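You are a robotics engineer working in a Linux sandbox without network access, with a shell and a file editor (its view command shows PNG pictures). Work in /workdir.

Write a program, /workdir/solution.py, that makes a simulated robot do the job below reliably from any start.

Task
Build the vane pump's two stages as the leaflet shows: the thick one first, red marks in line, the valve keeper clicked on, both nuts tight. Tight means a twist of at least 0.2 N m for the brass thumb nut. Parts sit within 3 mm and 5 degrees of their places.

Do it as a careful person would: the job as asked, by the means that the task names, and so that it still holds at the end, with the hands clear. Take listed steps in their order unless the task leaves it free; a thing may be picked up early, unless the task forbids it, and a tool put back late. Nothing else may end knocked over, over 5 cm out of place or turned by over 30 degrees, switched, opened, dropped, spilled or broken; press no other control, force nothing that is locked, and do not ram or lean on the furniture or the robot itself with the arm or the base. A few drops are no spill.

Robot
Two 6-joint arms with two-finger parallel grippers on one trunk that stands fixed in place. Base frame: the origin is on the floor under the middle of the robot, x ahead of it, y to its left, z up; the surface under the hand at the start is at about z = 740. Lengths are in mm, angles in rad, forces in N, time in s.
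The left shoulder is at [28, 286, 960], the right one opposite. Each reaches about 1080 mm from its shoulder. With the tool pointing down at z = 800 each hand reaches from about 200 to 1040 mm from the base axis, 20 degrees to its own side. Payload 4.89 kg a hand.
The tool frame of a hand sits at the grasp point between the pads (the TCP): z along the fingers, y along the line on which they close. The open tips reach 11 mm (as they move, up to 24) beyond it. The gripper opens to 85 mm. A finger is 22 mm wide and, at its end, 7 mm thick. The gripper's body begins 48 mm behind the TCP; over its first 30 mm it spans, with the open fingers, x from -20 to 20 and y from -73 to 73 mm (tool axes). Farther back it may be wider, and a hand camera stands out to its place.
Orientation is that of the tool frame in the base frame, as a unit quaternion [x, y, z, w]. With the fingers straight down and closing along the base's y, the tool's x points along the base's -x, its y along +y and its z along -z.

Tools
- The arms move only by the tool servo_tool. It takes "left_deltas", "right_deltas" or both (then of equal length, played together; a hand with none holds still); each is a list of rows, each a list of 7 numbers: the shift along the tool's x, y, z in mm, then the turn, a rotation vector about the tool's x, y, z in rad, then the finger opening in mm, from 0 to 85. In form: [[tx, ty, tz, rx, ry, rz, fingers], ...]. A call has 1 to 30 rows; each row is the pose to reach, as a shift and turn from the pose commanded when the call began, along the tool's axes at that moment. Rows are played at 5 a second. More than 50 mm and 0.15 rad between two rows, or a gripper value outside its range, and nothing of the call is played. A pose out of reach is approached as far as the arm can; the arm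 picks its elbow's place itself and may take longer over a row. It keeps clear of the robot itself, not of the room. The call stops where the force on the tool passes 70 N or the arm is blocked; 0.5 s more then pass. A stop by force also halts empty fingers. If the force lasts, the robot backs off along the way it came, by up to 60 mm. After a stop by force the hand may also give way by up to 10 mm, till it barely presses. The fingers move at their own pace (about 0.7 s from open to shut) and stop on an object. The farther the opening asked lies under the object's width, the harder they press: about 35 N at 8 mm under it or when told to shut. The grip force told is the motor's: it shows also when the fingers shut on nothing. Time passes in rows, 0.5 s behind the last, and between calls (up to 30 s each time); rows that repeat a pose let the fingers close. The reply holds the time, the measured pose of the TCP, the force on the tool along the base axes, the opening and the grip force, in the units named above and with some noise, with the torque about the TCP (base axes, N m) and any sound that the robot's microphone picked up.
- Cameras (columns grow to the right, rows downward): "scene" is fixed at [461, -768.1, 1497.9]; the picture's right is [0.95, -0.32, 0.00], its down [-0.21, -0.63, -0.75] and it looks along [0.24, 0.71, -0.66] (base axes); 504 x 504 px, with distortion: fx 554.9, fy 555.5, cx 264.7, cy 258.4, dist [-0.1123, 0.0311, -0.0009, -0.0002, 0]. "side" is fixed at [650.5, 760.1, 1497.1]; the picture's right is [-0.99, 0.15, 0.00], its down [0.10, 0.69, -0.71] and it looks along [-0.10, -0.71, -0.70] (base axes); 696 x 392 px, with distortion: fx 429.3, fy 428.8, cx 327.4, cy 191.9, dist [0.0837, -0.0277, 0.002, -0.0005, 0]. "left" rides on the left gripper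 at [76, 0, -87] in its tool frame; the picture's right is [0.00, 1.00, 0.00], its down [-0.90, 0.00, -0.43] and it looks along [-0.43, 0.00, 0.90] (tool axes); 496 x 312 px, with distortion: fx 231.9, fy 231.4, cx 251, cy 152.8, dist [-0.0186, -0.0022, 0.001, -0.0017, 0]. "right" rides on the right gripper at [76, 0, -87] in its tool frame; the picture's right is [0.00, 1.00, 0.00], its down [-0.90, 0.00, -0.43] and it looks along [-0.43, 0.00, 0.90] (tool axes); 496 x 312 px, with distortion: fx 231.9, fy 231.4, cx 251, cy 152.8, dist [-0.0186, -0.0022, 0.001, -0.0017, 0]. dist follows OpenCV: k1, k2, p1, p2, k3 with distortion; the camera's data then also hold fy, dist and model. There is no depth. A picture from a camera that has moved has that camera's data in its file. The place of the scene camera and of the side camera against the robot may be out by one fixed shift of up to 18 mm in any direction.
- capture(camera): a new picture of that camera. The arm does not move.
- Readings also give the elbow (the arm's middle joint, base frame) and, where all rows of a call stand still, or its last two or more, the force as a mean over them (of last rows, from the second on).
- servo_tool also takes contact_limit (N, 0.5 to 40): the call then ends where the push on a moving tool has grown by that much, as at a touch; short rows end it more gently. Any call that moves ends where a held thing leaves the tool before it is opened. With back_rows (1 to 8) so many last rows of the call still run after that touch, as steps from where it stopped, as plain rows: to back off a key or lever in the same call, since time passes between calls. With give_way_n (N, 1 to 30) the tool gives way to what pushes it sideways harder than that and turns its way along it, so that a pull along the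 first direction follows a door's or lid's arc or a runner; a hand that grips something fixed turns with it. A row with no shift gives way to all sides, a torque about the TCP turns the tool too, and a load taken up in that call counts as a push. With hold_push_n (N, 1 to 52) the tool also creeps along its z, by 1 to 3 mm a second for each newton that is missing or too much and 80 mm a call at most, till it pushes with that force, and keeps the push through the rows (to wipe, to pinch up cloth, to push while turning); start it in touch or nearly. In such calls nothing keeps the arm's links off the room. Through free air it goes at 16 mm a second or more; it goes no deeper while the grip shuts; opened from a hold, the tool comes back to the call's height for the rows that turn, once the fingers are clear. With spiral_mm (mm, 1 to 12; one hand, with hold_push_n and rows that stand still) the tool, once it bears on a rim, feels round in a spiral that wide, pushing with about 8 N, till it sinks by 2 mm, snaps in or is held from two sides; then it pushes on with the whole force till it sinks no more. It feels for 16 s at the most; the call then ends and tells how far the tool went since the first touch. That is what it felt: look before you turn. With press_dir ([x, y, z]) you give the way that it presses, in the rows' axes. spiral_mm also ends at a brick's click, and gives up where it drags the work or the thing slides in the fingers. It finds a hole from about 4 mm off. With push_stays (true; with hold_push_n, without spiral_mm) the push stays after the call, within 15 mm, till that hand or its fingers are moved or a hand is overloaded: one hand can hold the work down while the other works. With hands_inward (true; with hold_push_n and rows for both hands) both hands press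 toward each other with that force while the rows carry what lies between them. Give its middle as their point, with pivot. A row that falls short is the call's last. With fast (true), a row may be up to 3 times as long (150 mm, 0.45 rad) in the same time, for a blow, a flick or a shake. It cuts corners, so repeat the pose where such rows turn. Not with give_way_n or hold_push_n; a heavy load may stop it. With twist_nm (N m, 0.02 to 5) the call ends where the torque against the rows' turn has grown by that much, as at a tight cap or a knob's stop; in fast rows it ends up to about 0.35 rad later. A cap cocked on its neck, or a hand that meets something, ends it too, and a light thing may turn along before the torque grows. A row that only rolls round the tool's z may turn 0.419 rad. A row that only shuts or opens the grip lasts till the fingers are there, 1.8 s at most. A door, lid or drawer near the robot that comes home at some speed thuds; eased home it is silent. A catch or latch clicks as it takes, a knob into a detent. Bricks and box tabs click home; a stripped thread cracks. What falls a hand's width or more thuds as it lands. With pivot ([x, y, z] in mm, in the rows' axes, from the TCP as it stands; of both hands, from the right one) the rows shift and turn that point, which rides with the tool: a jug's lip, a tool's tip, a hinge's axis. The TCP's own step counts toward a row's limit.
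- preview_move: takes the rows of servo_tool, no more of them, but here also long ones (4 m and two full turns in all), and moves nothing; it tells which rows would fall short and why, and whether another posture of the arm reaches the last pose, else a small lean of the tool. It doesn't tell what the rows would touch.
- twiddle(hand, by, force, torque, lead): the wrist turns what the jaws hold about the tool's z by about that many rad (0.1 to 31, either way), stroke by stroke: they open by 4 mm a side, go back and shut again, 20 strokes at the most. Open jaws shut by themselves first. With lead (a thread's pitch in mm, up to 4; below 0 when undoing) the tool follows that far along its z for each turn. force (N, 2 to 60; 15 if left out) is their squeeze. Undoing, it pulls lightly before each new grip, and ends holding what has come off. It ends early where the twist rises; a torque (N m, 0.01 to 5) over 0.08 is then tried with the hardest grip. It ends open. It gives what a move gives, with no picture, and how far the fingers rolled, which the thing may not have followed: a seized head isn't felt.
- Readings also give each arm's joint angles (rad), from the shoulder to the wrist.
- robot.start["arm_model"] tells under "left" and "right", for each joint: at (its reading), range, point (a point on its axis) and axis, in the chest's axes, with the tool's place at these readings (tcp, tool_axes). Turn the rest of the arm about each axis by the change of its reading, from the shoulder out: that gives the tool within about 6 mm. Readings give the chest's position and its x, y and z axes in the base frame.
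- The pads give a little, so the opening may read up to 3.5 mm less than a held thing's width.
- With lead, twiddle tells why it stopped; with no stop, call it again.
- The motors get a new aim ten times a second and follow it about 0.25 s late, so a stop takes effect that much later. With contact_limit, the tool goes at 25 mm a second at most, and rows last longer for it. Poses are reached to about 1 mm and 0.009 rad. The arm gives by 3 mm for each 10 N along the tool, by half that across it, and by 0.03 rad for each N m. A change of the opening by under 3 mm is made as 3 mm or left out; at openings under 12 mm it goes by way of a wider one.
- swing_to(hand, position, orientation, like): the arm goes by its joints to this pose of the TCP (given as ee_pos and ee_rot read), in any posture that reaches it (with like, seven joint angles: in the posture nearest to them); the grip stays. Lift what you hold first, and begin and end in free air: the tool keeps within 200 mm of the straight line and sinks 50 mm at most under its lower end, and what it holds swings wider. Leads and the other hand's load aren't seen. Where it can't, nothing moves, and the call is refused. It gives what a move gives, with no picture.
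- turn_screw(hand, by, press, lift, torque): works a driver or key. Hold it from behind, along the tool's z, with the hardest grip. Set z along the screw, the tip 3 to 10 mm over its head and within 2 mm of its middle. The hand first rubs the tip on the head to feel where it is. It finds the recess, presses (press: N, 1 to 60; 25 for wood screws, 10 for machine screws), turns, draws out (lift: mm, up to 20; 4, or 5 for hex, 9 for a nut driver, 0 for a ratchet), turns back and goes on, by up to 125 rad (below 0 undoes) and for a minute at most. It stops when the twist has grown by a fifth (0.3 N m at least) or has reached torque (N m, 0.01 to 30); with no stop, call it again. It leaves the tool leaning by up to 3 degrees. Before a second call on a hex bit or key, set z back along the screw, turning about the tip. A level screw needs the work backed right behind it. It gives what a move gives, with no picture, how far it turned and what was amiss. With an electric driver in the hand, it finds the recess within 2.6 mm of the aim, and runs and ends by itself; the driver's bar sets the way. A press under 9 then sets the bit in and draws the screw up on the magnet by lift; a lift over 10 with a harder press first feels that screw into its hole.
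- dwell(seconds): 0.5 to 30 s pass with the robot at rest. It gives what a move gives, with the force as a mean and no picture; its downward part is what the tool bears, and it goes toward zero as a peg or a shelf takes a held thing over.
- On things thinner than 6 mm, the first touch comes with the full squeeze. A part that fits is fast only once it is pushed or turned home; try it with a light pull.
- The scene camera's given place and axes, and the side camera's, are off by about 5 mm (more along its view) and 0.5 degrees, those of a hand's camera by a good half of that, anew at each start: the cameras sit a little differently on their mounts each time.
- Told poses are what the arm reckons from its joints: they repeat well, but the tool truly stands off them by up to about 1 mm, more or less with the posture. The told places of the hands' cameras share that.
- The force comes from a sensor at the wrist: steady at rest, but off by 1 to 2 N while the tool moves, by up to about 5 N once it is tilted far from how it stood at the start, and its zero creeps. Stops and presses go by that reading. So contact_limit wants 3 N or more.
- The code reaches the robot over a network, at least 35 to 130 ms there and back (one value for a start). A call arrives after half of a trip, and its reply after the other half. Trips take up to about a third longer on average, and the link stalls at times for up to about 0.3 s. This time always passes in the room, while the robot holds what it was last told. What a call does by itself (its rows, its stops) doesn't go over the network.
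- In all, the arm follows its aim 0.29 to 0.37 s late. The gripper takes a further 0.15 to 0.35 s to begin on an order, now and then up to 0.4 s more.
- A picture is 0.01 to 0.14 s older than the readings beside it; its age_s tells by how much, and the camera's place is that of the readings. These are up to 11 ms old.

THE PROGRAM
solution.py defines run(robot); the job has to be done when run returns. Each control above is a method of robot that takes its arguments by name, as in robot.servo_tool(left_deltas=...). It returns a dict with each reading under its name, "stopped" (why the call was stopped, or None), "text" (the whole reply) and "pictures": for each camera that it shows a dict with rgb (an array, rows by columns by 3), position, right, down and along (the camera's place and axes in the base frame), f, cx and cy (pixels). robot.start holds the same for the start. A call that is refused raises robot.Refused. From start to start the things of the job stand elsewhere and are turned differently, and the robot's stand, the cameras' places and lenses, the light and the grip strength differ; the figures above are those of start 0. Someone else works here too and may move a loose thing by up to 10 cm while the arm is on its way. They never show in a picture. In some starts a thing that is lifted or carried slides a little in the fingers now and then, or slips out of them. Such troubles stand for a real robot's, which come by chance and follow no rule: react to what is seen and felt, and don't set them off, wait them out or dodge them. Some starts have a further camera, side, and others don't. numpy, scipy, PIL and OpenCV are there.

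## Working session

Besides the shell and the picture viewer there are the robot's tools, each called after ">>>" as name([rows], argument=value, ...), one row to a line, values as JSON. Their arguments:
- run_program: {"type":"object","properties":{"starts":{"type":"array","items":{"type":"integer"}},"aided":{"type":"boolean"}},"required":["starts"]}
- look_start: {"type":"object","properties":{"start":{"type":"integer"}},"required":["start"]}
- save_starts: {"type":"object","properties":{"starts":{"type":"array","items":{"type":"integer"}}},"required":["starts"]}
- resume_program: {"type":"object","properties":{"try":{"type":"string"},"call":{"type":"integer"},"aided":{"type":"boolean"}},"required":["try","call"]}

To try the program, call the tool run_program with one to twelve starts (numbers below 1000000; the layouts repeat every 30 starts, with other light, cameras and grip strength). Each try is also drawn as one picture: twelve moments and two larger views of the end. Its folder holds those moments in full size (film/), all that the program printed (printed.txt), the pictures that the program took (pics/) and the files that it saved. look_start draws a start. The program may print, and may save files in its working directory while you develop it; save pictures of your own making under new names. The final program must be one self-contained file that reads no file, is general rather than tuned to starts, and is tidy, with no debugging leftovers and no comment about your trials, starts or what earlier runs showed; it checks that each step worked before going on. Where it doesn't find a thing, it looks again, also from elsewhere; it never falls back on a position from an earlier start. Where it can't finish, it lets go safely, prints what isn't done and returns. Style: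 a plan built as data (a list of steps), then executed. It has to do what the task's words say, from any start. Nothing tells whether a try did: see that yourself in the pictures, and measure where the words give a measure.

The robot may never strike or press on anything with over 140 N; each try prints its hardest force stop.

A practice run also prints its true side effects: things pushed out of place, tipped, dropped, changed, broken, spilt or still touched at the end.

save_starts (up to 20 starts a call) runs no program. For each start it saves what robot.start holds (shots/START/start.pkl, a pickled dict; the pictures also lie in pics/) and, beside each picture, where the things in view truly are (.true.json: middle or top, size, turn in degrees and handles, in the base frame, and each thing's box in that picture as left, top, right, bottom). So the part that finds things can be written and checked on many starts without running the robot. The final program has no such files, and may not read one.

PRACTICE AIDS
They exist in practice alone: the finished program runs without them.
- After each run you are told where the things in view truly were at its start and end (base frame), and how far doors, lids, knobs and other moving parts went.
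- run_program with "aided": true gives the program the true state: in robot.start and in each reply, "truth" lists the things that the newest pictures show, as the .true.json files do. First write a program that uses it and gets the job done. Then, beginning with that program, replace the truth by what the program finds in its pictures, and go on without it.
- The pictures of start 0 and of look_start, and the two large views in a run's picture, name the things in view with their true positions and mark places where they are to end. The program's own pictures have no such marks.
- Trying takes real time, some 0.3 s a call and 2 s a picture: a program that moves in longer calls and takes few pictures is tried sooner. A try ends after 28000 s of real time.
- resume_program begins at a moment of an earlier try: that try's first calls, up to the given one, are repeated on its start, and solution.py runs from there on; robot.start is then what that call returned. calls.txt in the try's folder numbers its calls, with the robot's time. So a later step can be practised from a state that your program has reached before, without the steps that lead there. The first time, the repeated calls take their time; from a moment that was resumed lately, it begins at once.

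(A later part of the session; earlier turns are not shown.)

```bash
cd /workdir; cat src/40_hand.py src/50_plan.py; sed -n 1,290p src/60_job.py
```

```text
# ---------------------------------------------------------------- the arms

CAMERA = shift(76.3, 0, -87.3) @ turn(-0.445 * Y) @ turn(np.pi / 2 * Z)


class Posture(NamedTuple):
    """The way from shoulder to wrist, the arm's heading, the last joint's angle and where the wrist's joints are."""
    stretch: float
    heading: float
    roll: float
    joints: np.ndarray


class Slipped(Exception):
    """The part has left the fingers."""


class Hand:
    """One arm with its gripper and its camera."""

    def __init__(self, robot, side):
        self.robot, self.side = robot, side
        self.sign = 1 if side == "left" else -1
        self.root = np.add(robot.start["chest position"], robot.start["arm_model"][side]["point"][0])
        self.mount, self.frame = np.eye(4), np.eye(4)
        self.held = None
        self.read(robot.start)
        self.asked = min(self.opening, 85.0)
        self.rest = shift(350, 450 * self.sign, 1050) @ DOWN

    def read(self, reply, aim=None):
        """Takes in a reply. The pose aimed at is finer than the reading, as long as the two agree."""
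        side = self.side
        self.pose = shift(*reply[f"{side}_ee_pos"])
        self.pose[:3, :3] = Rotation.from_quat(reply[f"{side}_ee_rot"]).as_matrix()
        self.pose = self.frame @ self.pose
        if aim is not None and np.less(apart(aim, self.pose), (2, 0.015)).all():
            self.pose = aim
        self.opening = reply[f"{side}_grip_width"]
        if self.held and self.opening < self.asked + 2:
            self.held = None
            raise Slipped
        return reply

    @property
    def place(self):
        return self.pose[:3, 3]

    @property
    def load(self):
        """The held part in the base frame."""
        return Body(self.held.shape, self.pose @ self.held.pose)

    def posture(self, pose):
        """What a tool pose asks of the arm."""
        wrist = carry(pose, -242 * Z) - self.root
        heading = np.arctan2(wrist[1], wrist[0]) + self.sign * np.arcsin(min(1, 133.5 / norm(wrist[:2])))
        across = np.array([-np.sin(heading), np.cos(heading), 0])
        outward = unit(np.cross(pose[:3, 2], across))
        knuckle = wrist - 100 * outward
        forearm = knuckle - across * (wrist @ across)
        roll = np.arctan2(np.cross(outward, pose[:3, 0]) @ pose[:3, 2], -outward @ pose[:3, 0])
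        return Posture(norm(forearm), heading, roll, self.root + [wrist, knuckle, forearm])

    def reaches(self, pose):
        posture = self.posture(pose)
        return 230 < posture.stretch < 802 and abs(posture.roll) < 2.85 and posture.joints[:, 2].min() > TABLE + 100

    def play(self, poses, opening=None, **options):
        """One servo call through the given poses."""
        self.asked = self.asked if opening is None else float(np.clip(opening, 0, 85))
        steps = [inv(self.pose) @ pose for pose in poses]
        rows = [[*step[:3, 3].tolist(), *turn_of(step).tolist(), self.asked] for step in steps]
        reply = self.robot.servo_tool(**{f"{self.side}_deltas": rows}, **options)
        return self.read(reply, None if reply["stopped"] or "hold_push_n" in options else poses[-1])

    def line(self, start, goal, stride):
        """Poses along a straight line; the tool turns the way that keeps the last joint in its range."""
        before, after = self.posture(start), self.posture(goal)
        swing = after.heading + after.roll - before.heading - before.roll
        rest = turn_of(inv(turn(swing * Z) @ start) @ goal)
        way = goal[:3, 3] - start[:3, 3]
        count = int(max(norm(way) / stride, (abs(swing) + norm(rest)) / 0.135)) + 1
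        poses = []
        for share in np.arange(1, count + 1) / count:
            pose = turn(share * swing * Z) @ start @ turn(share * rest)
            pose[:3, 3] = start[:3, 3] + share * way
            poses.append(pose)
        return poses

    def move(self, *goals, opening=None, stride=40.0, rest=1, **options):
        """Goes through the goals in straight lines. Tells why it stopped short, or None."""
        poses = [self.pose]
        for goal in goals:
            poses += self.line(poses[-1], goal, stride)
        poses = poses[1:] + poses[-1:] * rest
        while poses:
            poses[:1] = self.line(self.pose, poses[0], 45)
            turned = np.cumsum([norm(turn_of(inv(a) @ b)) for a, b in zip([self.pose] + poses, poses)])
            count = min(30, (turned < 2.4).sum())
            stopped = self.play(poses[:count], opening, **options)["stopped"]
            if stopped or np.greater(apart(self.pose, poses[count - 1]), (6, 0.05)).any():
                return stopped or "fell short"
            poses = poses[count:]
        return None

    def grip(self, opening):
        self.play([self.pose] * 3, opening)

    def look(self):
        view = View(self, self.robot.capture(camera=self.side)["pictures"][self.side])
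        self.pose = view.tool
        return view


# ---------------------------------------------------------------- the plan

class Grip(NamedTuple):
    """How a part is held: its width between the pads and the tips' place over its foot."""
    width: float
    tips: float
    aside: float = 0.0
    lean: float = 0.0


GRIPS = {
    THICK_STATOR: Grip(58, 15), THIN_STATOR: Grip(58, 6), MIDDLE_PLATE: Grip(58, 2), END_PLATE: Grip(58, 2),
    THICK_ROTOR: Grip(35.5, 17), THIN_ROTOR: Grip(35.5, 9),
    LONG_VANE: Grip(5, 17, 3.2, -0.035), SHORT_VANE: Grip(5, 9, 3.2, -0.035),
    VALVE: Grip(12, 4), KEEPER: Grip(14, 3), SLEEVE: Grip(14, 12), BAFFLE: Grip(44, -0.5),
    NUT: Grip(25.5, 5), STRAINER: Grip(22, 23),
}


class Step(NamedTuple):
    """A part, its seat in the pump's frame, the height where it meets its guide, and what finishes it.

    Let go, it slides down by drop into a bore where the fingers can't follow, or it stays short of its seat
    until the finish takes it home.
    """
    kind: Kind
    seat: tuple
    entry: float
    drop: float = 0.0
    short: float = 0.0
    finish: str = None


PLAN = [
    Step(THICK_STATOR, (0, 0, 28), STUD_TOP),
    Step(THICK_ROTOR, (0, SHAFT_Y, 28), SHAFT_TOP, drop=10.5),
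    Step(LONG_VANE, (VANE_X, SHAFT_Y, 28), 54, drop=11),
    Step(LONG_VANE, (-VANE_X, SHAFT_Y, 28), 54, drop=11, finish="square"),
    Step(MIDDLE_PLATE, (0, 0, 54), STUD_TOP),
    Step(THIN_STATOR, (0, 0, 64), STUD_TOP),
    Step(THIN_ROTOR, (0, SHAFT_Y, 64), SHAFT_TOP, drop=10.5),
    Step(SHORT_VANE, (VANE_X, SHAFT_Y, 64), 82, drop=11),
    Step(SHORT_VANE, (-VANE_X, SHAFT_Y, 64), 82, drop=11, finish="square"),
    Step(END_PLATE, (0, 0, 82), STUD_TOP),
    Step(VALVE, (0, PIN_Y, 94), 112),
    Step(KEEPER, (0, PIN_Y, 105), 112, short=2, finish="click"),
    Step(SLEEVE, (STUD, 0, 94), STUD_TOP),
    Step(SLEEVE, (-STUD, 0, 94), STUD_TOP),
    Step(BAFFLE, (0, 0, 120), STUD_TOP),
    Step(NUT, (STUD, 0, 124), STUD_TOP, short=6, finish="tighten"),
    Step(NUT, (-STUD, 0, 124), STUD_TOP, short=6, finish="tighten"),
    Step(STRAINER, (PORT_X, 0, 10), 30),
]
TIGHT, FIRM, PITCH = 0.3, 0.4, 1.0


# ---------------------------------------------------------------- getting about

class Stuck(Exception):
    """The work can't go on."""


class Bench:
    """The two hands, what is known to stand on the table, and the ways round it."""

    def __init__(self, robot):
        self.robot = robot
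        self.hands = [Hand(robot, side) for side in ("left", "right")]
        self.busy = self.hands[0]
        self.pump = self.leaflet = None
        self.holders, self.fitted, self.stock = [], [], []

    @property
    def fixtures(self):
        if not self.pump:
            return []
        return [self.pump, self.leaflet, Body(NEXT_WORKPLACE, self.pump.pose), *self.holders, *self.fitted]

    def wanted(self, kind):
        """How many parts of a kind are still to be fitted."""
        return sum(step.kind == kind for step in PLAN[len(self.fitted):])

    def obstacles(self, but=None):
        return self.fixtures + [part.body for part in self.stock if part is not but]

    @property
    def decks(self):
        """The level faces on which a part may come to lie, each as a body of its own."""
        stack = [body for body in self.fitted if body.shape.radius > 40]
        loose = [part.body for part in self.stock if part.kind.shape.radius > 40 and part.body.pose[2, 2] > 0.99]
        return [Body(Shape((solid,)), body.pose) for body in (self.pump, *self.holders, *stack[-1:], *loose)
                for solid in body.shape.solids if min(solid.a, solid.b) > 7]

    def hands_for(self, place):
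        """Both hands, first the one on whose side of the pump a place lies; near the middle, the one at work."""
        return self.hands if place[1] + 40 * self.busy.sign > self.pump.pose[1, 3] else self.hands[::-1]

    def clearance(self, hand, pose):
        """The tool's height at which the hand and its load pass over the loose parts and the studs."""
        shapes = (gripper(round(hand.opening)), hand.held) if hand.held else (gripper(85), jaws(0))
        points = carry(pose, np.vstack([shape.skin for shape in shapes]))
        over_pump = norm(points[:, :2] - self.pump.pose[:2, 3], axis=1) < 90 if self.pump else True
        return pose[2, 3] + (TABLE + np.where(over_pump, OVER_STUDS, 48 if hand.held else 88) - points[:, 2]).max()

    def hop(self, hand, corners):
        """Poses through the corners, raised as far as what lies under them asks."""
        poses = corners[:1] + [pose for a, b in zip(corners, corners[1:]) for pose in hand.line(a, b, 35)]
        needs = np.array([self.clearance(hand, pose) for pose in poses])
        needs = np.maximum(needs[:-1], needs[1:])
        needs[0], needs[-1] = max(needs[0], corners[0][2, 3]), max(needs[-1], corners[-1][2, 3])
        heights = np.minimum(np.maximum.accumulate(needs), np.maximum.accumulate(needs[::-1])[::-1])
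        way = [corners[0]]
        for start, end, height in zip(poses, poses[1:], heights):
            way += [at_height(start, height)] * int(abs(height - way[-1][2, 3]) > 6) + [at_height(end, height)]
        return way[1:]

    def route(self, hand, goal):
        """Up, across and down; with a detour where the leaflet is in the way or the arm can't follow."""
        detours = [[]]
        for back in (0, 80, -80, 160, 260):
            corners = [shift(-back) @ plumb(pose) for pose in (hand.pose, goal)]
            detours += [corners[:1], corners[1:], corners]

        def room(way):
            if any(not 230 < hand.posture(pose).stretch < 812 for pose in way[:-1]):
                return -1
            return min([15] + [Body(gripper(85), pose).gap([self.leaflet], 15) for pose in way[1:-1] if self.leaflet])

        ways, rooms = [], []
        for detour in detours:
            ways.append(self.hop(hand, [hand.pose, *detour, goal]))
            rooms.append(room(ways[-1]))
            if rooms[-1] >= 15:
                break
        return ways[np.argmax(rooms)] + [goal]

    def park(self, hand):
        if apart(hand.pose, hand.rest)[0] > 20:
            hand.move(*self.route(hand, hand.rest))

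    def travel(self, hand, goal, opening=None):
        """Brings a hand to a pose in free air, with the other one out of the way. Tells whether it got there."""
        self.park(next(other for other in self.hands if other is not hand))
        self.busy = hand
        for _ in range(2):
            low = self.clearance(hand, hand.pose) - hand.place[2]
            if opening is not None and abs(opening - hand.opening) > 3 and low > 0:
                hand.move(raised(hand.pose, low), rest=0)
            if not hand.move(*self.route(hand, goal), opening=opening, rest=2):
                break
            hand.move(raised(hand.pose, 40))
        return np.less(apart(hand.pose, goal), (4, 0.04)).all()

    def can_stand(self, hand, pose):
        return hand.reaches(pose) and Body(gripper(85), pose).gap(self.fixtures, 12) >= 12

    def look_from(self, hand, pose):
        self.travel(hand, pose, 85)
        return hand.look()

    def can_see(self, hand, pose, points):
        """Whether the hand can stand at a pose and has most of the points in sight from there."""
        hidden = [body.hides(points + Z, carry(pose, CAMERA[:3, 3])) for body in self.fixtures]
        return np.any(hidden, axis=0).mean() < 0.25 and self.can_stand(hand, pose)


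# ---------------------------------------------------------------- finding things

SEEN, SURE = 0.27, 0.35
HIGH_STANDS = [placed(0, 0, height, yaw) @ shift(*offset) @ DOWN for height in (90, 150)
               for yaw in (0, 0.8, -0.8, 1.6, -1.6) for offset in ((0, 65), (0, -65), (55, 0), (-70, 0))]
LOW_STANDS = [placed(0, 0, height, yaw) @ shift(80 - height) @ turn(-0.6 * Y) @ DOWN for height in (55, 90)
              for yaw in (-2.3, -0.8, 0.8, 2.3, 1.6, 0, -1.6)]


class Lookout(Bench):
    """Finds the pump and the loose parts."""

    def __init__(self, robot):
        super().__init__(robot)
        self.overview, self.blanks = [], []

    def find_pump(self):
        """Finds the pump's base in the first pictures, or else from other places."""
        views = [View(hand, self.robot.start["pictures"][hand.side]) for hand in self.hands]
        for hand, x, y in ((None, 0, 0), *((hand, x, 120 * hand.sign) for x in (560, 700) for hand in self.hands)):
            if hand:
                views = [self.look_from(hand, shift(x, y, 1070) @ DOWN)]
            fits = [(match([view], body), body) for guess in search(views, PUMP, TABLE, (650, 0), (350, 450), 2)
                    for view in views for body in [refine([view], guess, reaches=(5, 4, 3, 2, 1.5))]]
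            merit, pump = max(fits, key=lambda fit: fit[0])
            if merit > 0.33:
                self.pump = pump
                return self.find_leaflet(views)
        raise Stuck("the pump's base was not found")

    def find_leaflet(self, views):
        """Finds the leaflet, which stands behind the pump and has to be kept clear of."""
        margin = search(views, MARGIN, TABLE, carry(self.pump.pose, 200 * Y)[:2], (100, 200), 1)[0].pose
        if margin[:3, 1] @ self.pump.pose[:3, 1] < 0:
            margin = margin @ turn(np.pi * Z)
        self.leaflet = Body(LEAFLET, margin @ shift(0, -5) @ turn(-0.49 * X))

    def calibrate(self, hand, first):
        """Learns the camera's mount from the pump's base, and makes the arms agree on where that is."""
        x, y = self.pump.pose[:2, 3]
        views = [self.look_from(hand, placed(x, y, TABLE + 175, yaw) @ turn(lean * Y) @ DOWN)
                 for yaw, lean in ((0, 0), (0, 0.45), (0, -0.6), (np.pi / 2, 0), (-np.pi / 2, 0))]
        seen = refine(views, self.pump, freedom((5 * X, 5 * Y, Z), (0.1 * Z,)),
                      reaches=(10, 8, 6, 4, 3, 2, 1.5, 1.5, 1.2), calibrate=True)
        if match(views, seen) < 0.4:
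            raise Stuck(f"the {hand.side} camera does not show the pump's base well")
        if first:
            self.pump = Body(seen.shape, at_height(seen.pose, TABLE))
        hand.frame = self.pump.pose @ inv(seen.pose)
        hand.pose = views[-1].tool

    def survey(self, hand, ahead):
        """Views from a grid over the hand's side of the table; where the hand can't stand, from farther back."""
        x, y = self.pump.pose[:2, 3]
        rows, views = np.arange(x + ahead, 360, -140), []
        for index, aside in enumerate((110, 300) if hand.sign > 0 else (-60, -240, -420)):
            for row in rows[::-(-1) ** index]:
                poses = (shift(row - back, y + aside, TABLE + 195) @ DOWN for back in (0, 30, 60))
                pose = next((pose for pose in poses if self.can_stand(hand, pose)), None)
                views += [] if pose is None else [self.look_from(hand, pose)]
        return views

    def get_ready(self):
        """Finds the pump, the leaflet, the loose parts and their holders."""
        self.find_pump()
        views = self.overview
        for hand in self.hands[::-1]:
            self.calibrate(hand, first=not views)
            views += self.survey(hand, 80)
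        self.find_leaflet(views)
        middle, span = self.pump.pose[:2, 3] + (10, -50), (320, 540)
        self.holders = [part.body for part in take_stock(views, [VANE_BLOCK], [], self.fixtures, middle, span)[:1]]
        self.stock = take_stock(views, KINDS, self.decks[:1], self.fixtures, middle, span)
        self.holders += [Body(BAFFLE_REST, at_height(part.body.pose, TABLE)) for part in self.stock
                         if part.kind == BAFFLE and part.body.pose[2, 3] > TABLE + 12]
        log("holders", [b.pose[:3, 3] for b in self.holders], len(self.stock))

    def seek(self, kind, afresh=False):
        """Searches the table for parts of a kind, however they lie, and adds them to the stock.

        It looks for what has changed since the overview; or afresh: from other places, with no place ruled out.
        """
        self.robot.note("everywhere", name=kind.name, afresh=afresh)
        if afresh:
            views = [view for hand in self.hands for view in self.survey(hand, 150)]
            self.blanks, taken = [], []
        else:
            earlier = self.overview[::1 if self.busy is self.overview[0].hand else -1]
            views = [self.look_from(view.hand, view.tool) for view in earlier]
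            for view, before in zip(views, earlier):
                view.forget(before)
            taken = [part.body for part in self.stock if part.merit > SURE]
        for view in views:
            view.overlook([self.pump, *self.fitted])
        middle, span, least = self.pump.pose[:2, 3] + (-50, -50), (380, 600), 0.25 if afresh else 0.12
        seen = take_stock(views, [kind], self.decks, self.fixtures, middle, span, True, taken, least)
        seen = [part for part in seen if all(norm(part.body.middle - blank) > 10 for blank in self.blanks)][:4]
        log("seek", afresh, [(part.body.middle, round(part.merit, 2), tilt_of(part.body)) for part in seen], truth_all(kind))
        self.stock += seen

    def look_at(self, body, count, stands=HIGH_STANDS, known=()):
        """Views of a body from different sides, as many as can be had."""
        views, points = [], body.face
        place = np.array([*body.middle[:2], points[:, 2].mean()])
        for hand, stand in itertools.product(self.hands_for(place), stands):
            pose = shift(*place) @ stand
            sight = unit(carry(pose, CAMERA[:3, 3]) - place)
            if all(norm(sight - unit(view.eye - place)) > 0.35 for view in views) and self.can_see(hand, pose, points):
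                views.append(self.look_from(hand, pose))
                views[-1].overlook(known)
                if len(views) == count:
                    break
        return views

    def handicaps(self, part):
        """The kinds that a part may be. One whose parts are all known to be elsewhere is least likely."""
        handicaps = {part.kind: 0}
        for kind in KINDS:
            wanted = self.wanted(kind)
            known = sum(other.kind == kind and other.merit > SURE and not overlap(part.body, other.body)
                        for other in self.stock)
            if wanted and kind.colour == part.kind.colour and 0.7 < kind.shape.radius / part.kind.shape.radius < 1.4:
                handicaps.setdefault(kind, 0.05 if known < wanted else 0.2)
        return handicaps

    def inspect(self, part):
        """Puts what really lies at a part's place into the stock in its stead. Returns it if it is of that kind."""
        self.stock = [other for other in self.stock if other is not part]
        self.robot.note("inspect", name=part.kind.name, pose=part.body.pose)
        handicaps, known = self.handicaps(part), [self.pump, *self.fitted]
        views = self.look_at(part.body, 3, HIGH_STANDS, known)
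        seen, lead = identify(views, part, handicaps, self.decks, self.fixtures)
        log("inspect", seen.kind.name, round(seen.merit, 2), tilt_of(seen.body), seen.body.middle, "lead", round(lead, 2), truth_of(None, seen.kind, seen.body))
        if seen.merit > 0.15 and lead < 0.1 and seen.kind.shape.radius < 40:
            self.robot.note("closer", name=part.kind.name, pose=seen.body.pose)
            views += self.look_at(seen.body, 4, LOW_STANDS, known)
            seen, lead = identify(views, seen, handicaps, self.decks, self.fixtures)
            log("inspect", seen.kind.name, round(seen.merit, 2), tilt_of(seen.body), seen.body.middle, "closer", len(views) - 3, round(lead, 2), truth_of(None, seen.kind, seen.body))
        if seen.merit > SEEN:
            self.stock = [other for other in self.stock if other.kind.colour != seen.kind.colour
                          or other.kind not in handicaps or not overlap(seen.body, other.body)] + [seen]
            if seen.kind == part.kind:
                return seen
        self.blanks.append(part.body.middle)
        return None

    def find(self, kind):
        """A loose part of a kind, seen from close by. Where none is left, the table is searched."""
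        for attempt in range(3):
            if attempt:
                self.seek(kind, afresh=attempt > 1)
            while parts := [part for part in self.stock if part.kind == kind]:
                if seen := self.inspect(max(parts, key=lambda part: part.merit)):
                    self.stock = [part for part in self.stock if part.kind != kind or part.merit > SEEN]
                    return seen
        raise Stuck(f"no {kind.name} was found")

    def read_mark(self, part):
        """Turns a stator's frame so that its red mark lies at -y. Tells whether that is sure."""
        plain = []
        for side in sorted((part.body.pose @ spin for spin in part.kind.alike), key=lambda side: -side[0, 1]):
            level, wall = placed(*side[:3, 3], yaw_of(side)), carry(side, [(x, -29.5, 9) for x in (-12, 0, 12)])
            stands = ((hand, level @ placed(0, -out, height, np.pi / 2 + yaw) @ DOWN)
                      for hand in self.hands_for(side[:3, 3])
                      for out, height in ((70, 110), (40, 90), (110, 190)) for yaw in (0, 0.5, -0.5))
            stand = next((stand for stand in stands if self.can_see(*stand, wall)), None)
            if stand is None:
                continue
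            view = self.look_from(*stand)
            seen = judge([view], part.kind, Body(part.kind.shape, side), self.fixtures)
            log("mark", round(seen.merit, 2), round(redness(view, seen.body), 2))
            if seen.merit < 0.3:
                return False
            if redness(view, seen.body) > 0.25:
                part.body = Body(part.kind.shape, side)
                return True
            plain.append(side)
        if len(plain) == 1:
```

```bash
cd /workdir; sed -n 290,560p src/60_job.py
```

```text
        if len(plain) == 1:
            part.body = Body(part.kind.shape, plain[0] @ turn(np.pi * Z))
        return len(plain) == 1


# ---------------------------------------------------------------- choosing a grip

class Hold(NamedTuple):
    """A way to move a part: the tool in the part's frame, the width gripped, the part's pose before and after."""
    cost: float
    hand: Hand
    tool: np.ndarray
    width: float
    start: np.ndarray
    end: np.ndarray
    to_seat: bool = False


NO_HOLD = Hold(np.inf, None, None, None, None, None)
SPARE, AWKWARD, HOPELESS = 8, 30, 160


def pinch(tips, lean, width):
    """The tool's pose with its finger tips at a point, leaning about y; the camera is on the side of -x."""
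    return shift(*tips) @ turn(lean * Y) @ DOWN @ shift(0, 0, -tip_reach(width))


def pinch_frames(part):
    """Frames on the part whose y is a line that the fingers can close along, and whose z points up."""
    x, y, z = part.body.pose[:3, :3].T
    if part.kind.shape.round and (abs(z[2]) < 0.95 or not part.kind.period):
        x = unit(np.cross(z, Z)) if abs(z[2]) < 0.999 else x
        axes = [turn(spin * z)[:3, :3] @ x for spin in np.arange(6) * np.pi / 6] if abs(z[2]) > 0.95 else [x, z]
    else:
        axes = [x, y, z]
    for axis in (sign * axis for axis in axes if abs(axis[2]) < 0.55 for sign in (1, -1)):
        ahead = unit(np.cross(axis, Z))
        frame = facing(ahead, np.cross(ahead, axis))
        skin = carry(inv(frame), part.body.skin)
        if np.ptp(skin[:, 1]) < 70:
            yield frame @ shift(*(skin.min(0) + skin.max(0)) / 2)


def bite(skin, up, lean, aside, tipping):
    """The finger tips' best place on a part, and how far the pads then reach over it.

    The part's skin and the way up are given in a pinch frame. The tips clear the floor, also once the part is
    tipped about y.
    """
    half = skin[:, 1].max()
    touched = skin[abs(skin[:, 1]) > half - 0.8] * (1, 0, 1)
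    patch = touched.min(0) + np.ptp(touched, axis=0) * np.mgrid[0:1:5j, 0:1, 0:1:5j].reshape(3, -1).T
    across, _, back = turn(lean * Y)[:3, :3].T
    steps = np.mgrid[-24:24:0.4, 0:1, -8:24:0.4].reshape(3, -1).T
    tips = patch.mean(0) + aside * X - 3 * back + steps
    depth = np.minimum(11 - abs((patch - tips[:, None]) @ across), (patch - tips[:, None]) @ back).max(1)
    for way, margin in ((up, 0.4), (carry(turn(-tipping * Y), Z), -0.6)):
        lowest = tips @ way - 11 * abs(across @ way) - (half + 7) * abs(way[1])
        depth[lowest < (skin @ way).min() + margin] = -99
    best = np.argmax(depth.clip(None, 5) - 0.1 * norm(steps, axis=1))
    return tips[best], depth[best]


class Planner(Lookout):
    """Chooses the hand and the grip."""

    def __init__(self, robot):
        super().__init__(robot)
        self.misses = []

    def effort(self, hand, pose, width, others):
        """What speaks against a tool pose: it is tight, twists the wrist, turns the camera outward or has failed."""
        posture = hand.posture(pose)
        if not (hand.reaches(pose) and hand.reaches(raised(pose, 60))):
            return np.inf
        shut = Body(jaws(round(width)), pose)
        gap = min(Body(gripper(round(width + SPARE)), pose).gap(others, 12), shut.gap(others, 12),
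                  min(body.distance(posture.joints, 80) for body in (self.pump, self.leaflet)) - 60)
        tight = max(0, 0.4 - min(gap, shut.skin[:, 2].min() - TABLE))
        if tight > 3:
            return np.inf
        outward = pose[:2, 0] @ unit(pose[:2, 3] - (400, self.pump.pose[1, 3]))
        missed = sum(np.less(apart(pose, miss), (5, 0.15)).all() for miss in self.misses)
        return (12 - gap) * 0.3 + 30 * tight + abs(posture.roll) ** 3 / 15 + 0.5 * outward + 20 * missed

    def hand_cost(self, hand, place):
        """What speaks against a hand: the place lies on the other side of the pump, or the other hand is at work."""
        return 0.02 * max(0, -hand.sign * (place[1] - self.pump.pose[1, 3])) + (hand is not self.busy)

    def plan_fitting(self, part, step):
        """The best hold that takes an upright part straight to its seat."""
        kind, grip, others = part.kind, GRIPS[part.kind], self.obstacles(but=part)
        starts = [part.body.pose @ spin for spin in kind.turns]
        seats = [self.pump.pose @ shift(*step.seat) @ spin for spin in kind.turns]
        asides = (0, 10, -10, 22, -22) if kind.shape.radius > 40 else (0,)
        flips, solid = (0, np.pi) if kind.period else (0,), kind.shape.solids[0]
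        ways = sorted((25 * abs(lean) + 0.4 * abs(aside) + 4 * higher + self.hand_cost(hand, part.body.middle),
                       lean, aside, higher, index, flip)
                      for lean in (0, 0.2, -0.2, 0.4, -0.4) for aside in asides for higher in (0, 1, 2)
                      for index, hand in enumerate(self.hands) for flip in flips)
        best = NO_HOLD
        for cost, lean, aside, higher, index, flip in ways:
            if cost >= min(best.cost, 25):
                break
            hand, slope = self.hands[index], abs(np.sin(lean))
            if grip.tips + higher + max(0, 11 - solid.a) * slope > solid.z1 - 2:
                continue
            tool = (shift(grip.aside + aside, 0, grip.tips + higher + 11 * slope) @ turn((grip.lean + lean) * Y)
                    @ turn(flip * Z) @ pinch((0, 0, 0), 0, grip.width))
            taking = [self.effort(hand, pose @ tool, grip.width, others) for pose in starts]
            if cost + min(taking) >= best.cost:
                continue
            leaving = [self.effort(hand, raised(pose, step.drop + step.short) @ tool, grip.width, self.fixtures)
                       if hand.reaches(at_height(pose, TABLE + OVER_STUDS) @ tool) else np.inf for pose in seats]
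            start, end = starts[np.argmin(taking)], seats[np.argmin(leaving)]
            hold = Hold(cost + min(taking) + min(leaving), hand, tool, grip.width, start, end, to_seat=True)
            best = min(best, hold, key=lambda hold: hold.cost)
        return best

    def plan_righting(self, part):
        """The best hold that brings a part into the open and, by a quarter turn at most, nearer to standing upright."""
        others, holds = self.obstacles(but=part), []
        for frame in pinch_frames(part):
            local = Body(part.kind.shape, inv(frame) @ part.body.pose)
            width, needed = np.ptp(local.skin[:, 1]), -np.arctan2(local.pose[0, 2], local.pose[2, 2])
            needed = needed % np.pi if part.kind.reversible else (needed + 2.6) % (2 * np.pi) - 2.6
            if abs(local.pose[1, 2]) > 0.9:
                needed = np.pi / 2 * (part.kind.shape.radius > 40)
            ways = [(lean, aside, 0, 8 * abs(lean) + 0.2 * abs(aside))
                    for lean in (0, 0.4, -0.4) for aside in (0, 7, -7, 14, -14)]
            if needed > 0.2:
                tipping = min(needed, np.pi / 2)
                ways += [(more - tipping / 3, 0, tipping, 10 * abs(more) - 5) for more in (0, 0.16, -0.16)]
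            for lean, aside, tipping, cost in ways:
                tips, depth = bite(local.skin, frame[2, :3], lean, aside, tipping)
                pose, end = frame @ pinch(tips, lean, width), turn(tipping * Y) @ local.pose
                upright = abs(end[2, 2]) if part.kind.reversible else end[2, 2]
                cost += 35 * (1 - upright) + 6 * max(0, 4.2 - depth) ** 2
                holds += [Hold(cost + self.hand_cost(hand, frame[:3, 3]) + self.effort(hand, pose, width, others), hand,
                               inv(part.body.pose) @ pose, width, part.body.pose, end) for hand in self.hands]
        best = min(holds, key=lambda hold: hold.cost, default=NO_HOLD)
        if best.cost == np.inf:
            return best
        turned = Body(part.kind.shape, best.end)
        return best._replace(end=self.free_place(best.hand, turned, best.tool, best.width, others, part.body.middle))

    def free_place(self, hand, body, tool, width, others, near):
        """A pose on the open table at which the hand can set a body down that is held and turned like this."""
        level = shift(*-body.middle[:2], TABLE - body.skin[:, 2].min()) @ body.pose
        spots = [self.pump.pose[:3, 3] + (ahead, aside, 0)
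                 for ahead in range(-200, 101, 30) for aside in range(-390, 331, 30)]
        size = norm(body.skin - body.middle, axis=1).max()
        rooms = [min(other.distance(spot + np.outer((3, 10), Z), 200) for other in others) - size for spot in spots]
        costs = [0.02 * norm((spot - near)[:2]) + 0.3 * max(0, 45 - room) + self.hand_cost(hand, spot)
                 for spot, room in zip(spots, rooms)]
        best, least = None, np.inf
        for index in np.argsort(costs)[:25]:
            for yaw in np.arange(12) * np.pi / 6 if costs[index] < least else ():
                pose = placed(*spots[index][:2], 0, yaw) @ level
                heading = hand.posture(pose @ tool).heading
                outward = abs((pose @ tool)[:2, 2] @ (np.cos(heading), np.sin(heading)))
                cost = costs[index] + self.effort(hand, pose @ tool, width, others) + 4 * outward
                if cost < least:
                    best, least = pose, cost
        if best is None:
            raise Stuck("no free place is within reach")
        return best

    def plan(self, part, step):
        """The next move of a part: to its seat if that is easy, or else into the open and upright."""
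        ready = part.body.pose[2, 2] > 0.7 and (not part.kind.marked or self.read_mark(part))
        hold = self.plan_fitting(part, step) if ready else NO_HOLD
        if hold.cost > AWKWARD:
            righting = self.plan_righting(part)
            hold = righting if righting.cost + 15 < hold.cost else hold
        log(*told(hold))
        return hold

    def in_the_way(self, part, hold):
        """A loose neighbour that hems a part in and is itself much easier to take, or None."""
        if hold.cost <= 2 * AWKWARD:
            return None
        near = (other for other in self.stock if other is not part and part.body.gap([other.body]) < 20)
        return next((other for other in near if self.plan_righting(other).cost + AWKWARD < hold.cost), None)

    def way_out(self, part):
        """The level shift that runs a part into nothing and gives a hand more room over it."""
        others, handy = self.obstacles(but=part), (500, self.pump.pose[1, 3])

        def room(way):
            passing = (Body(part.kind.shape, shift(*share * way + 7 * Z) @ part.body.pose) for share in (0.3, 0.6, 1))
            over = part.body.middle + way + [50 * Z]
            return (20 * min(body.gap(others, 3) for body in passing) - 0.3 * norm(over[0, :2] - handy)
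                    + min(body.distance(over, 120) for body in others))

        return max((carry(turn(yaw * Z), 45 * X) for yaw in np.arange(12) * np.pi / 6), key=room)

    def plan_dragging(self, part):
        """The best place for the shut finger tips on a part's top, to draw it out of a tight spot."""
        others, way, face = self.obstacles(but=part), self.way_out(part), part.body.face
        top = face[np.argmax(face[:, 2] + 0.002 * face @ way - 0.2 * norm(face - part.body.middle, axis=1))]
        poses = [placed(*top, yaw) @ pinch((0, 0, 0), lean, 0) @ shift(-11)
                 for lean in (-0.15, -0.4, -0.65) for yaw in np.arange(12) * np.pi / 6]
        holds = (Hold(self.effort(hand, pose, 0, others) + self.effort(hand, shift(*way) @ pose, 0, others), hand,
                      inv(part.body.pose) @ pose, 0, part.body.pose, shift(*way) @ part.body.pose)
                 for hand in self.hands for pose in poses)
        return min(holds, key=lambda hold: hold.cost)


# ---------------------------------------------------------------- building

class Builder(Planner):
    """Carries out the steps."""

    def pick_up(self, part, hold):
        """Takes the part, if it is still where it was seen. Tells whether it is in the fingers."""
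        hand, kind, goal = hold.hand, part.kind, hold.start @ hold.tool
        up = unit(np.cross(np.cross(goal[:3, 1], Z), goal[:3, 1]))
        over = part.body.skin[:, 2].max() - Body(jaws(round(hold.width)), goal).skin[:, 2].min()
        to_floor, over = over > np.ptp(part.body.skin[:, 2]) - 1, min(over, 15)
        if not self.travel(hand, shift(*up * (over + 28)) @ goal, hold.width + SPARE):
            self.misses.append(goal)
            return False
        self.robot.note("hover", name=kind.name, pose=hold.start)
        seen = judge([hand.look()], kind, Body(kind.shape, hold.start), self.fixtures,
                     freedom((3 * X, 3 * Y)), (5, 3, 2, 1.5, 1.5))
        log("hover", round(seen.merit, 2), seen.body.middle - part.body.middle)
        if seen.merit < min(0.35, 0.7 * part.merit) or apart(seen.body.pose, hold.start)[0] > 3.5:
            self.misses.append(goal)
            return False
        planned, goal = goal, seen.body.pose @ hold.tool
        hand.move(shift(*up * (over + 4)) @ goal, rest=0)
        hand.move(raised(goal, -1.2 * to_floor), stride=5, contact_limit=4, rest=2)
        log("descent stopped" if apart(hand.pose, goal)[0] >= 2.5 else "descent", hand.place - goal[:3, 3], hand.force)
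        if apart(hand.pose, goal)[0] < 2.5:
            hand.grip(hold.width - 9)
            log("grip", hand.opening, "dz", round(hand.place[2] - goal[2, 3], 1), hand.reply[hand.side + "_finger_force"], hand.force)
        if not hand.asked + 2 < hand.opening < hold.width + 3:
            self.misses.append(planned)
            hand.grip(hold.width + SPARE)
            hand.move(shift(*up * (over + 10)) @ hand.pose)
            return False
        held = inv(hold.tool)
        held[[0, 2], 3] = (inv(hand.pose) @ seen.body.pose)[[0, 2], 3]
        hand.held = Body(kind.shape, held)
        self.stock.remove(part)
        hand.move(raised(hand.pose, 25), stride=10, rest=2)
        self.gauge(hand, kind)
        return True

    def gauge(self, hand, kind):
        """Sees how the part sits in the fingers. Returns the view."""
        self.robot.note("held", name=kind.name, H=hand.held.pose)
        view = hand.look()
        x, y, z = hand.pose[:3, :3].T
        play = freedom((x, 0.2 * y, 1.5 * Z), (0.02 * y, 0.005 * z))
        body = refine([view], hand.load, play, self.fixtures, (6, 4, 3, 2, 1.5, 1.5))
        held = inv(hand.pose) @ body.pose
        log("gauge", held[:3, 3] - hand.held.pose[:3, 3], np.degrees(turn_of(held @ inv(hand.held.pose))), round(match([view], body, self.fixtures), 2), truth_of(hand, kind, body))
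        hand.held = Body(kind.shape, held)
        return view

    def put_down(self, hand, kind, pose):
        """Sets the held part on the table."""
        goal = pose @ inv(hand.held.pose)
        self.travel(hand, raised(goal, 14))
        hand.move(raised(goal, -3), stride=3, contact_limit=3.5)
        log("down", hand.place - goal[:3, 3], hand.force, hand.reply["stopped"])
        if kind.reversible and pose[2, 2] < -0.5:
            pose = pose @ shift(0, 0, kind.shape.height) @ DOWN
        self.stock.append(Part(kind, Body(kind.shape, pose), 0.5))
```

```bash
cd /workdir; sed -n 560,800p src/60_job.py
```

```text
        self.stock.append(Part(kind, Body(kind.shape, pose), 0.5))
        self.let_go(hand)

    def set_aside(self, hand, kind):
        """Sets the held part down as it is, on the nearest free place."""
        pose = self.free_place(hand, hand.load, inv(hand.held.pose), hand.opening, self.obstacles(), hand.place)
        self.put_down(hand, kind, pose)

    def let_go(self, hand):
        hand.held = None
        hand.grip(hand.opening + SPARE)
        hand.move(raised(hand.pose, 32), stride=16)

    def drag(self, part):
        """Draws a part that can't be gripped toward the open, if the finger tips get onto it."""
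        hold = self.plan_dragging(part)
        hand, start, end = hold.hand, hold.start @ hold.tool, hold.end @ hold.tool
        log("DRAG", hand.side, round(hold.cost, 1), start[:3, 3], end[:3, 3], start[:3, 2].round(2).tolist())
        if hold.cost > HOPELESS or not self.travel(hand, raised(start, 30), 0):
            return
        if hand.move(raised(start, -6), stride=3, contact_limit=4):
            log("touched", hand.place - start[:3, 3], hand.force)
            hand.play(hand.line(hand.pose, at_height(end, hand.place[2]), 4), hold_push_n=8,
                      press_dir=(-hand.pose[2, :3]).tolist())
            log("dragged", hand.place - end[:3, 3], hand.force, hand.reply["stopped"])
        hand.move(raised(hand.pose, 30), stride=10)

    def rotor_offset(self, view, held=()):
        """The move that takes the topmost rotor, which has play on its shaft, from its seat to where it is seen."""
        rotor = next(body for body in self.fitted[::-1] if body.shape.notches)
        others = [body for body in self.fixtures if body is not rotor and body.shape.radius > 40] + list(held)
        seen = refine([view], rotor, freedom((X, Y), (0.06 * Z,)), others, (3, 2, 1.5, 1.5, 1.2))
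        return seen.pose @ inv(rotor.pose)

    def insert(self, hand, step, seat):
        """Brings the held part down its guide. Tells whether it got there."""
        for twist in (0, 0.012, -0.012, 0):
            target = seat @ turn(twist * Z)
            if not self.travel(hand, at_height(target, TABLE + OVER_STUDS) @ inv(hand.held.pose)):
                return False
            view = self.gauge(hand, step.kind)
            if step.kind in (LONG_VANE, SHORT_VANE):
                target = self.rotor_offset(view, [hand.load]) @ target
                log("slot", (inv(self.pump.pose) @ target)[:3, 3] - step.seat, round(np.degrees(yaw_of(inv(seat) @ target)), 1), truth_stage(step))
            hand.move(at_height(target, TABLE + step.entry + 4) @ inv(hand.held.pose), stride=15)
            if self.lower(hand, raised(target, step.drop + step.short) @ inv(hand.held.pose), not step.drop):
                return True
        return False

    def lower(self, hand, goal, to_touch):
        """Lowers the held part gently, and feels for the way on where it bears on a rim. Tells whether it got down."""
        aim = goal
        for _ in range(3):
            hand.move(raised(aim, -2 * to_touch), stride=4, contact_limit=6)
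            left = hand.place[2] - goal[2, 3]
            log("lower", bool(hand.reply["stopped"]), hand.place - goal[:3, 3], hand.force, heard(hand))
            if left < 1.5:
                return True
            hand.play([hand.pose] * 3, hold_push_n=10, spiral_mm=3, press_dir=(-hand.pose[2, :3]).tolist())
            log("spiral", hand.place - goal[:3, 3], hand.force, (hand.reply["stopped"] or "")[28:70])
            if hand.place[2] - goal[2, 3] < 1.5:
                if not to_touch:
                    hand.move(goal, rest=2)
                return True
            if hand.place[2] - goal[2, 3] > left - 1.5:
                break
            aim = at_height(hand.pose, goal[2, 3])
        return False

    def sits(self, kind, seat, play=3):
        """Whether the part is seen on its seat, and no more than play over it."""
        self.robot.note("placed", name=kind.name, pose=seat)
        views = []
        for count, stands in ((2, HIGH_STANDS), (3, LOW_STANDS)):
            views += self.look_at(Body(kind.shape, seat), count, stands)
            bodies = (Body(kind.shape, raised(seat, height)) for height in (0, 4, 8, 12))
            seen = max((judge(views, kind, body, self.fixtures, freedom((X, Y, 2 * Z)), most=5) for body in bodies),
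                       key=lambda seen: seen.merit)
            off = seen.body.pose[:3, 3] - seat[:3, 3]
            log("placed", len(views), off, round(seen.merit, 2), truth_of(None, kind, Body(kind.shape, seat)))
            if seen.merit > 0.25 and norm(off[:2]) < 3 and abs(off[2]) < play:
                return True
        return False

    def poise(self, poses, width, opening):
        """Brings a hand over the easiest of some tool poses on the pump. Returns the hand and that pose."""
        ways = sorted(itertools.product(self.hands, poses), key=lambda way:
                      self.hand_cost(way[0], way[1][:3, 3]) + self.effort(*way, width, self.obstacles()))
        for hand, goal in ways[:4]:
            if self.travel(hand, raised(goal, 40), opening):
                return hand, goal
        raise Stuck("no hand got over the pump")

    def nudge(self, axis, angle):
        """Sets the edges of the finger tips lightly onto the two vanes and twists them about the rotor's axis."""
        hand, goal = self.poise([axis @ pinch((0, 0, 0), lean, 21) @ shift(-11) for lean in (-0.9, -0.8, -0.7)], 21, 21)
        hand.move(raised(goal, 6), stride=15, rest=2)
        hand.move(raised(goal, -4), stride=2, contact_limit=3)
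        touching = at_height(goal, max(hand.place[2] - 2, goal[2, 3] - 4))
        log("nudge", hand.side, round(angle, 2), round(hand.place[2] - goal[2, 3], 1), goal[:3, 2].round(2).tolist())
        hand.move(touching, nudged(touching, np.r_[0, 0, 0, angle * Z], axis[:3, 3]), rest=3)
        hand.move(raised(hand.pose, 10), stride=5, rest=0)

    def square(self, step, seat):
        """Looks at the rotor and its vanes from straight above, and nudges them until they stand straight."""
        axis = self.pump.pose @ placed(0, SHAFT_Y, step.entry - 1, np.pi / 2)
        stands = [axis @ turn(yaw * Z) @ shift(CAMERA[0, 3], 0, 31) @ DOWN for yaw in (0.3, -0.3, 0.7, -0.7)]
        vanes = self.fitted[-1], Body(step.kind.shape, seat)
        for limit in np.radians(np.linspace(3.2, 4.6, 15)):
            hands = sorted(self.hands, key=lambda hand: hand is not self.busy)
            view = self.look_from(*max(itertools.product(hands, stands), key=lambda stand: self.can_stand(*stand)))
            skews = [yaw_of(self.rotor_offset(view)), *(slant(view, vane) for vane in vanes)]
            log("skews", np.degrees(skews), truth_stage(step))
            worst = max(skews, key=abs)
            if abs(worst) < limit:
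                return
            self.nudge(axis, np.clip(-2 * worst, -0.16, 0.16))
        raise Stuck(f"a {step.kind.name} does not stand straight")

    def click(self, step, seat):
        """Presses the keeper home with the shut fingers."""
        tool = pinch(step.kind.shape.height * Z, 0, 0)
        hand, goal = self.poise([seat @ spin @ tool for spin in step.kind.alike], 0, 0)
        hand.move(raised(goal, 12), stride=15, rest=2)
        hand.move(raised(goal, -2), stride=3, contact_limit=4)
        clicked = any("snap" in hand.play([hand.pose] * 6, hold_push_n=force)["text"] for force in (30, 36, 44))
        log("press", clicked, hand.place - goal[:3, 3])
        hand.move(raised(hand.pose, 30), stride=10)
        if not clicked:
            raise Stuck("the valve keeper did not click")

    def twist(self, hand, by, torque):
        """Turns the nut between the fingers by that much at most. Tells whether the torque was reached."""
        reply = hand.read(self.robot.twiddle(hand=hand.side, by=by, lead=PITCH, torque=torque))
        hand.asked = min(hand.opening, 85)
        log("twiddle", torque, reply["fingers rolled"], reply["stopped"], hand.place, heard(hand))
        return "torque" in (reply["stopped"] or "")

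    def tighten(self, step, seat):
        """Runs the nut down its stud until it is tight, and a little more to be safe."""
        grip = GRIPS[step.kind]
        tool = pinch((grip.tips + step.short) * Z, 0, grip.width)
        hand, goal = self.poise([seat @ spin @ tool for spin in step.kind.alike], grip.width, grip.width + 10)
        hand.move(raised(goal, 20), stride=10, rest=2)
        hand.move(goal, stride=5, contact_limit=8)
        tight = any(self.twist(hand, 31, TIGHT) for _ in range(8))
        if tight:
            self.twist(hand, 1, FIRM)
        hand.move(raised(hand.pose, 32), stride=16)
        if not (tight and self.sits(step.kind, seat)):
            raise Stuck("a thumb nut did not get tight")

    def attempt(self, part, hold, step):
        """Moves a part as planned. Tells whether it is then on its seat; if it is lost, it is looked for."""
        hand, kind = hold.hand, part.kind
        try:
            if not self.pick_up(part, hold):
                return False
            if not hold.to_seat:
                self.put_down(hand, kind, hold.end)
                return False
            if not self.insert(hand, step, hold.end):
                self.set_aside(hand, kind)
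                return False
        except Slipped:
            self.blanks = []
            log("SLIPPED", hand.place)
        over_seat = hold.to_seat and norm((hand.place - hold.end[:3, 3])[:2]) < 45
        self.let_go(hand)
        if over_seat and self.sits(kind, raised(hold.end, step.short), 5):
            return True
        if not self.inspect(part):
            self.seek(kind)
        return False

    def fit(self, step):
        """Brings a part to its seat. One that has moved, fallen or slipped is found and taken anew."""
        self.blanks, self.misses = [], []
        for _ in range(20):
            part = self.find(step.kind)
            hold = self.plan(part, step)
            if neighbour := self.in_the_way(part, hold):
                log("IN THE WAY", neighbour.kind.name)
                part = self.inspect(neighbour)
                if part is None:
                    continue
                hold = self.plan_righting(part)
            if hold.cost > HOPELESS or sum(norm(miss[:2, 3] - part.body.middle[:2]) < 45 for miss in self.misses) > 4:
                log("NO HOLD")
                self.drag(part)
                self.misses = []
                self.stock.remove(part)
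                self.blanks.append(part.body.middle)
            elif self.attempt(part, hold, step):
                break
        else:
            raise Stuck(f"the {step.kind.name} did not go in")
        if step.finish:
            getattr(self, step.finish)(step, hold.end)
        self.fitted.append(Body(step.kind.shape, hold.end))
        self.stock = [part for part in self.stock if self.wanted(part.kind)]

    def withdraw(self):
        """Sets down what a hand still holds and takes both hands away."""
        for hand in self.hands:
            with suppress(Stuck, Slipped, self.robot.Refused):
                if hand.held:
                    self.set_aside(hand, PLAN[len(self.fitted)].kind)
            with suppress(Slipped, self.robot.Refused):
                self.park(hand)


def run(robot):
    """Does the job, or as much of it as can be done, and leaves the hands clear."""
    builder = Builder(robot)
    try:
        builder.get_ready()
        for step in PLAN:
            log("=====", step.kind.name, "call", robot.n)
            builder.fit(step)
        print("The pump is built.")
    except Exception as trouble:
        log("TRACE", __import__("traceback").format_exc())
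        left = ", ".join(step.kind.name for step in PLAN[len(builder.fitted):])
        print(f"Stopped ({type(trouble).__name__}): {trouble}. Not fitted: {left}.")
    builder.withdraw()
```

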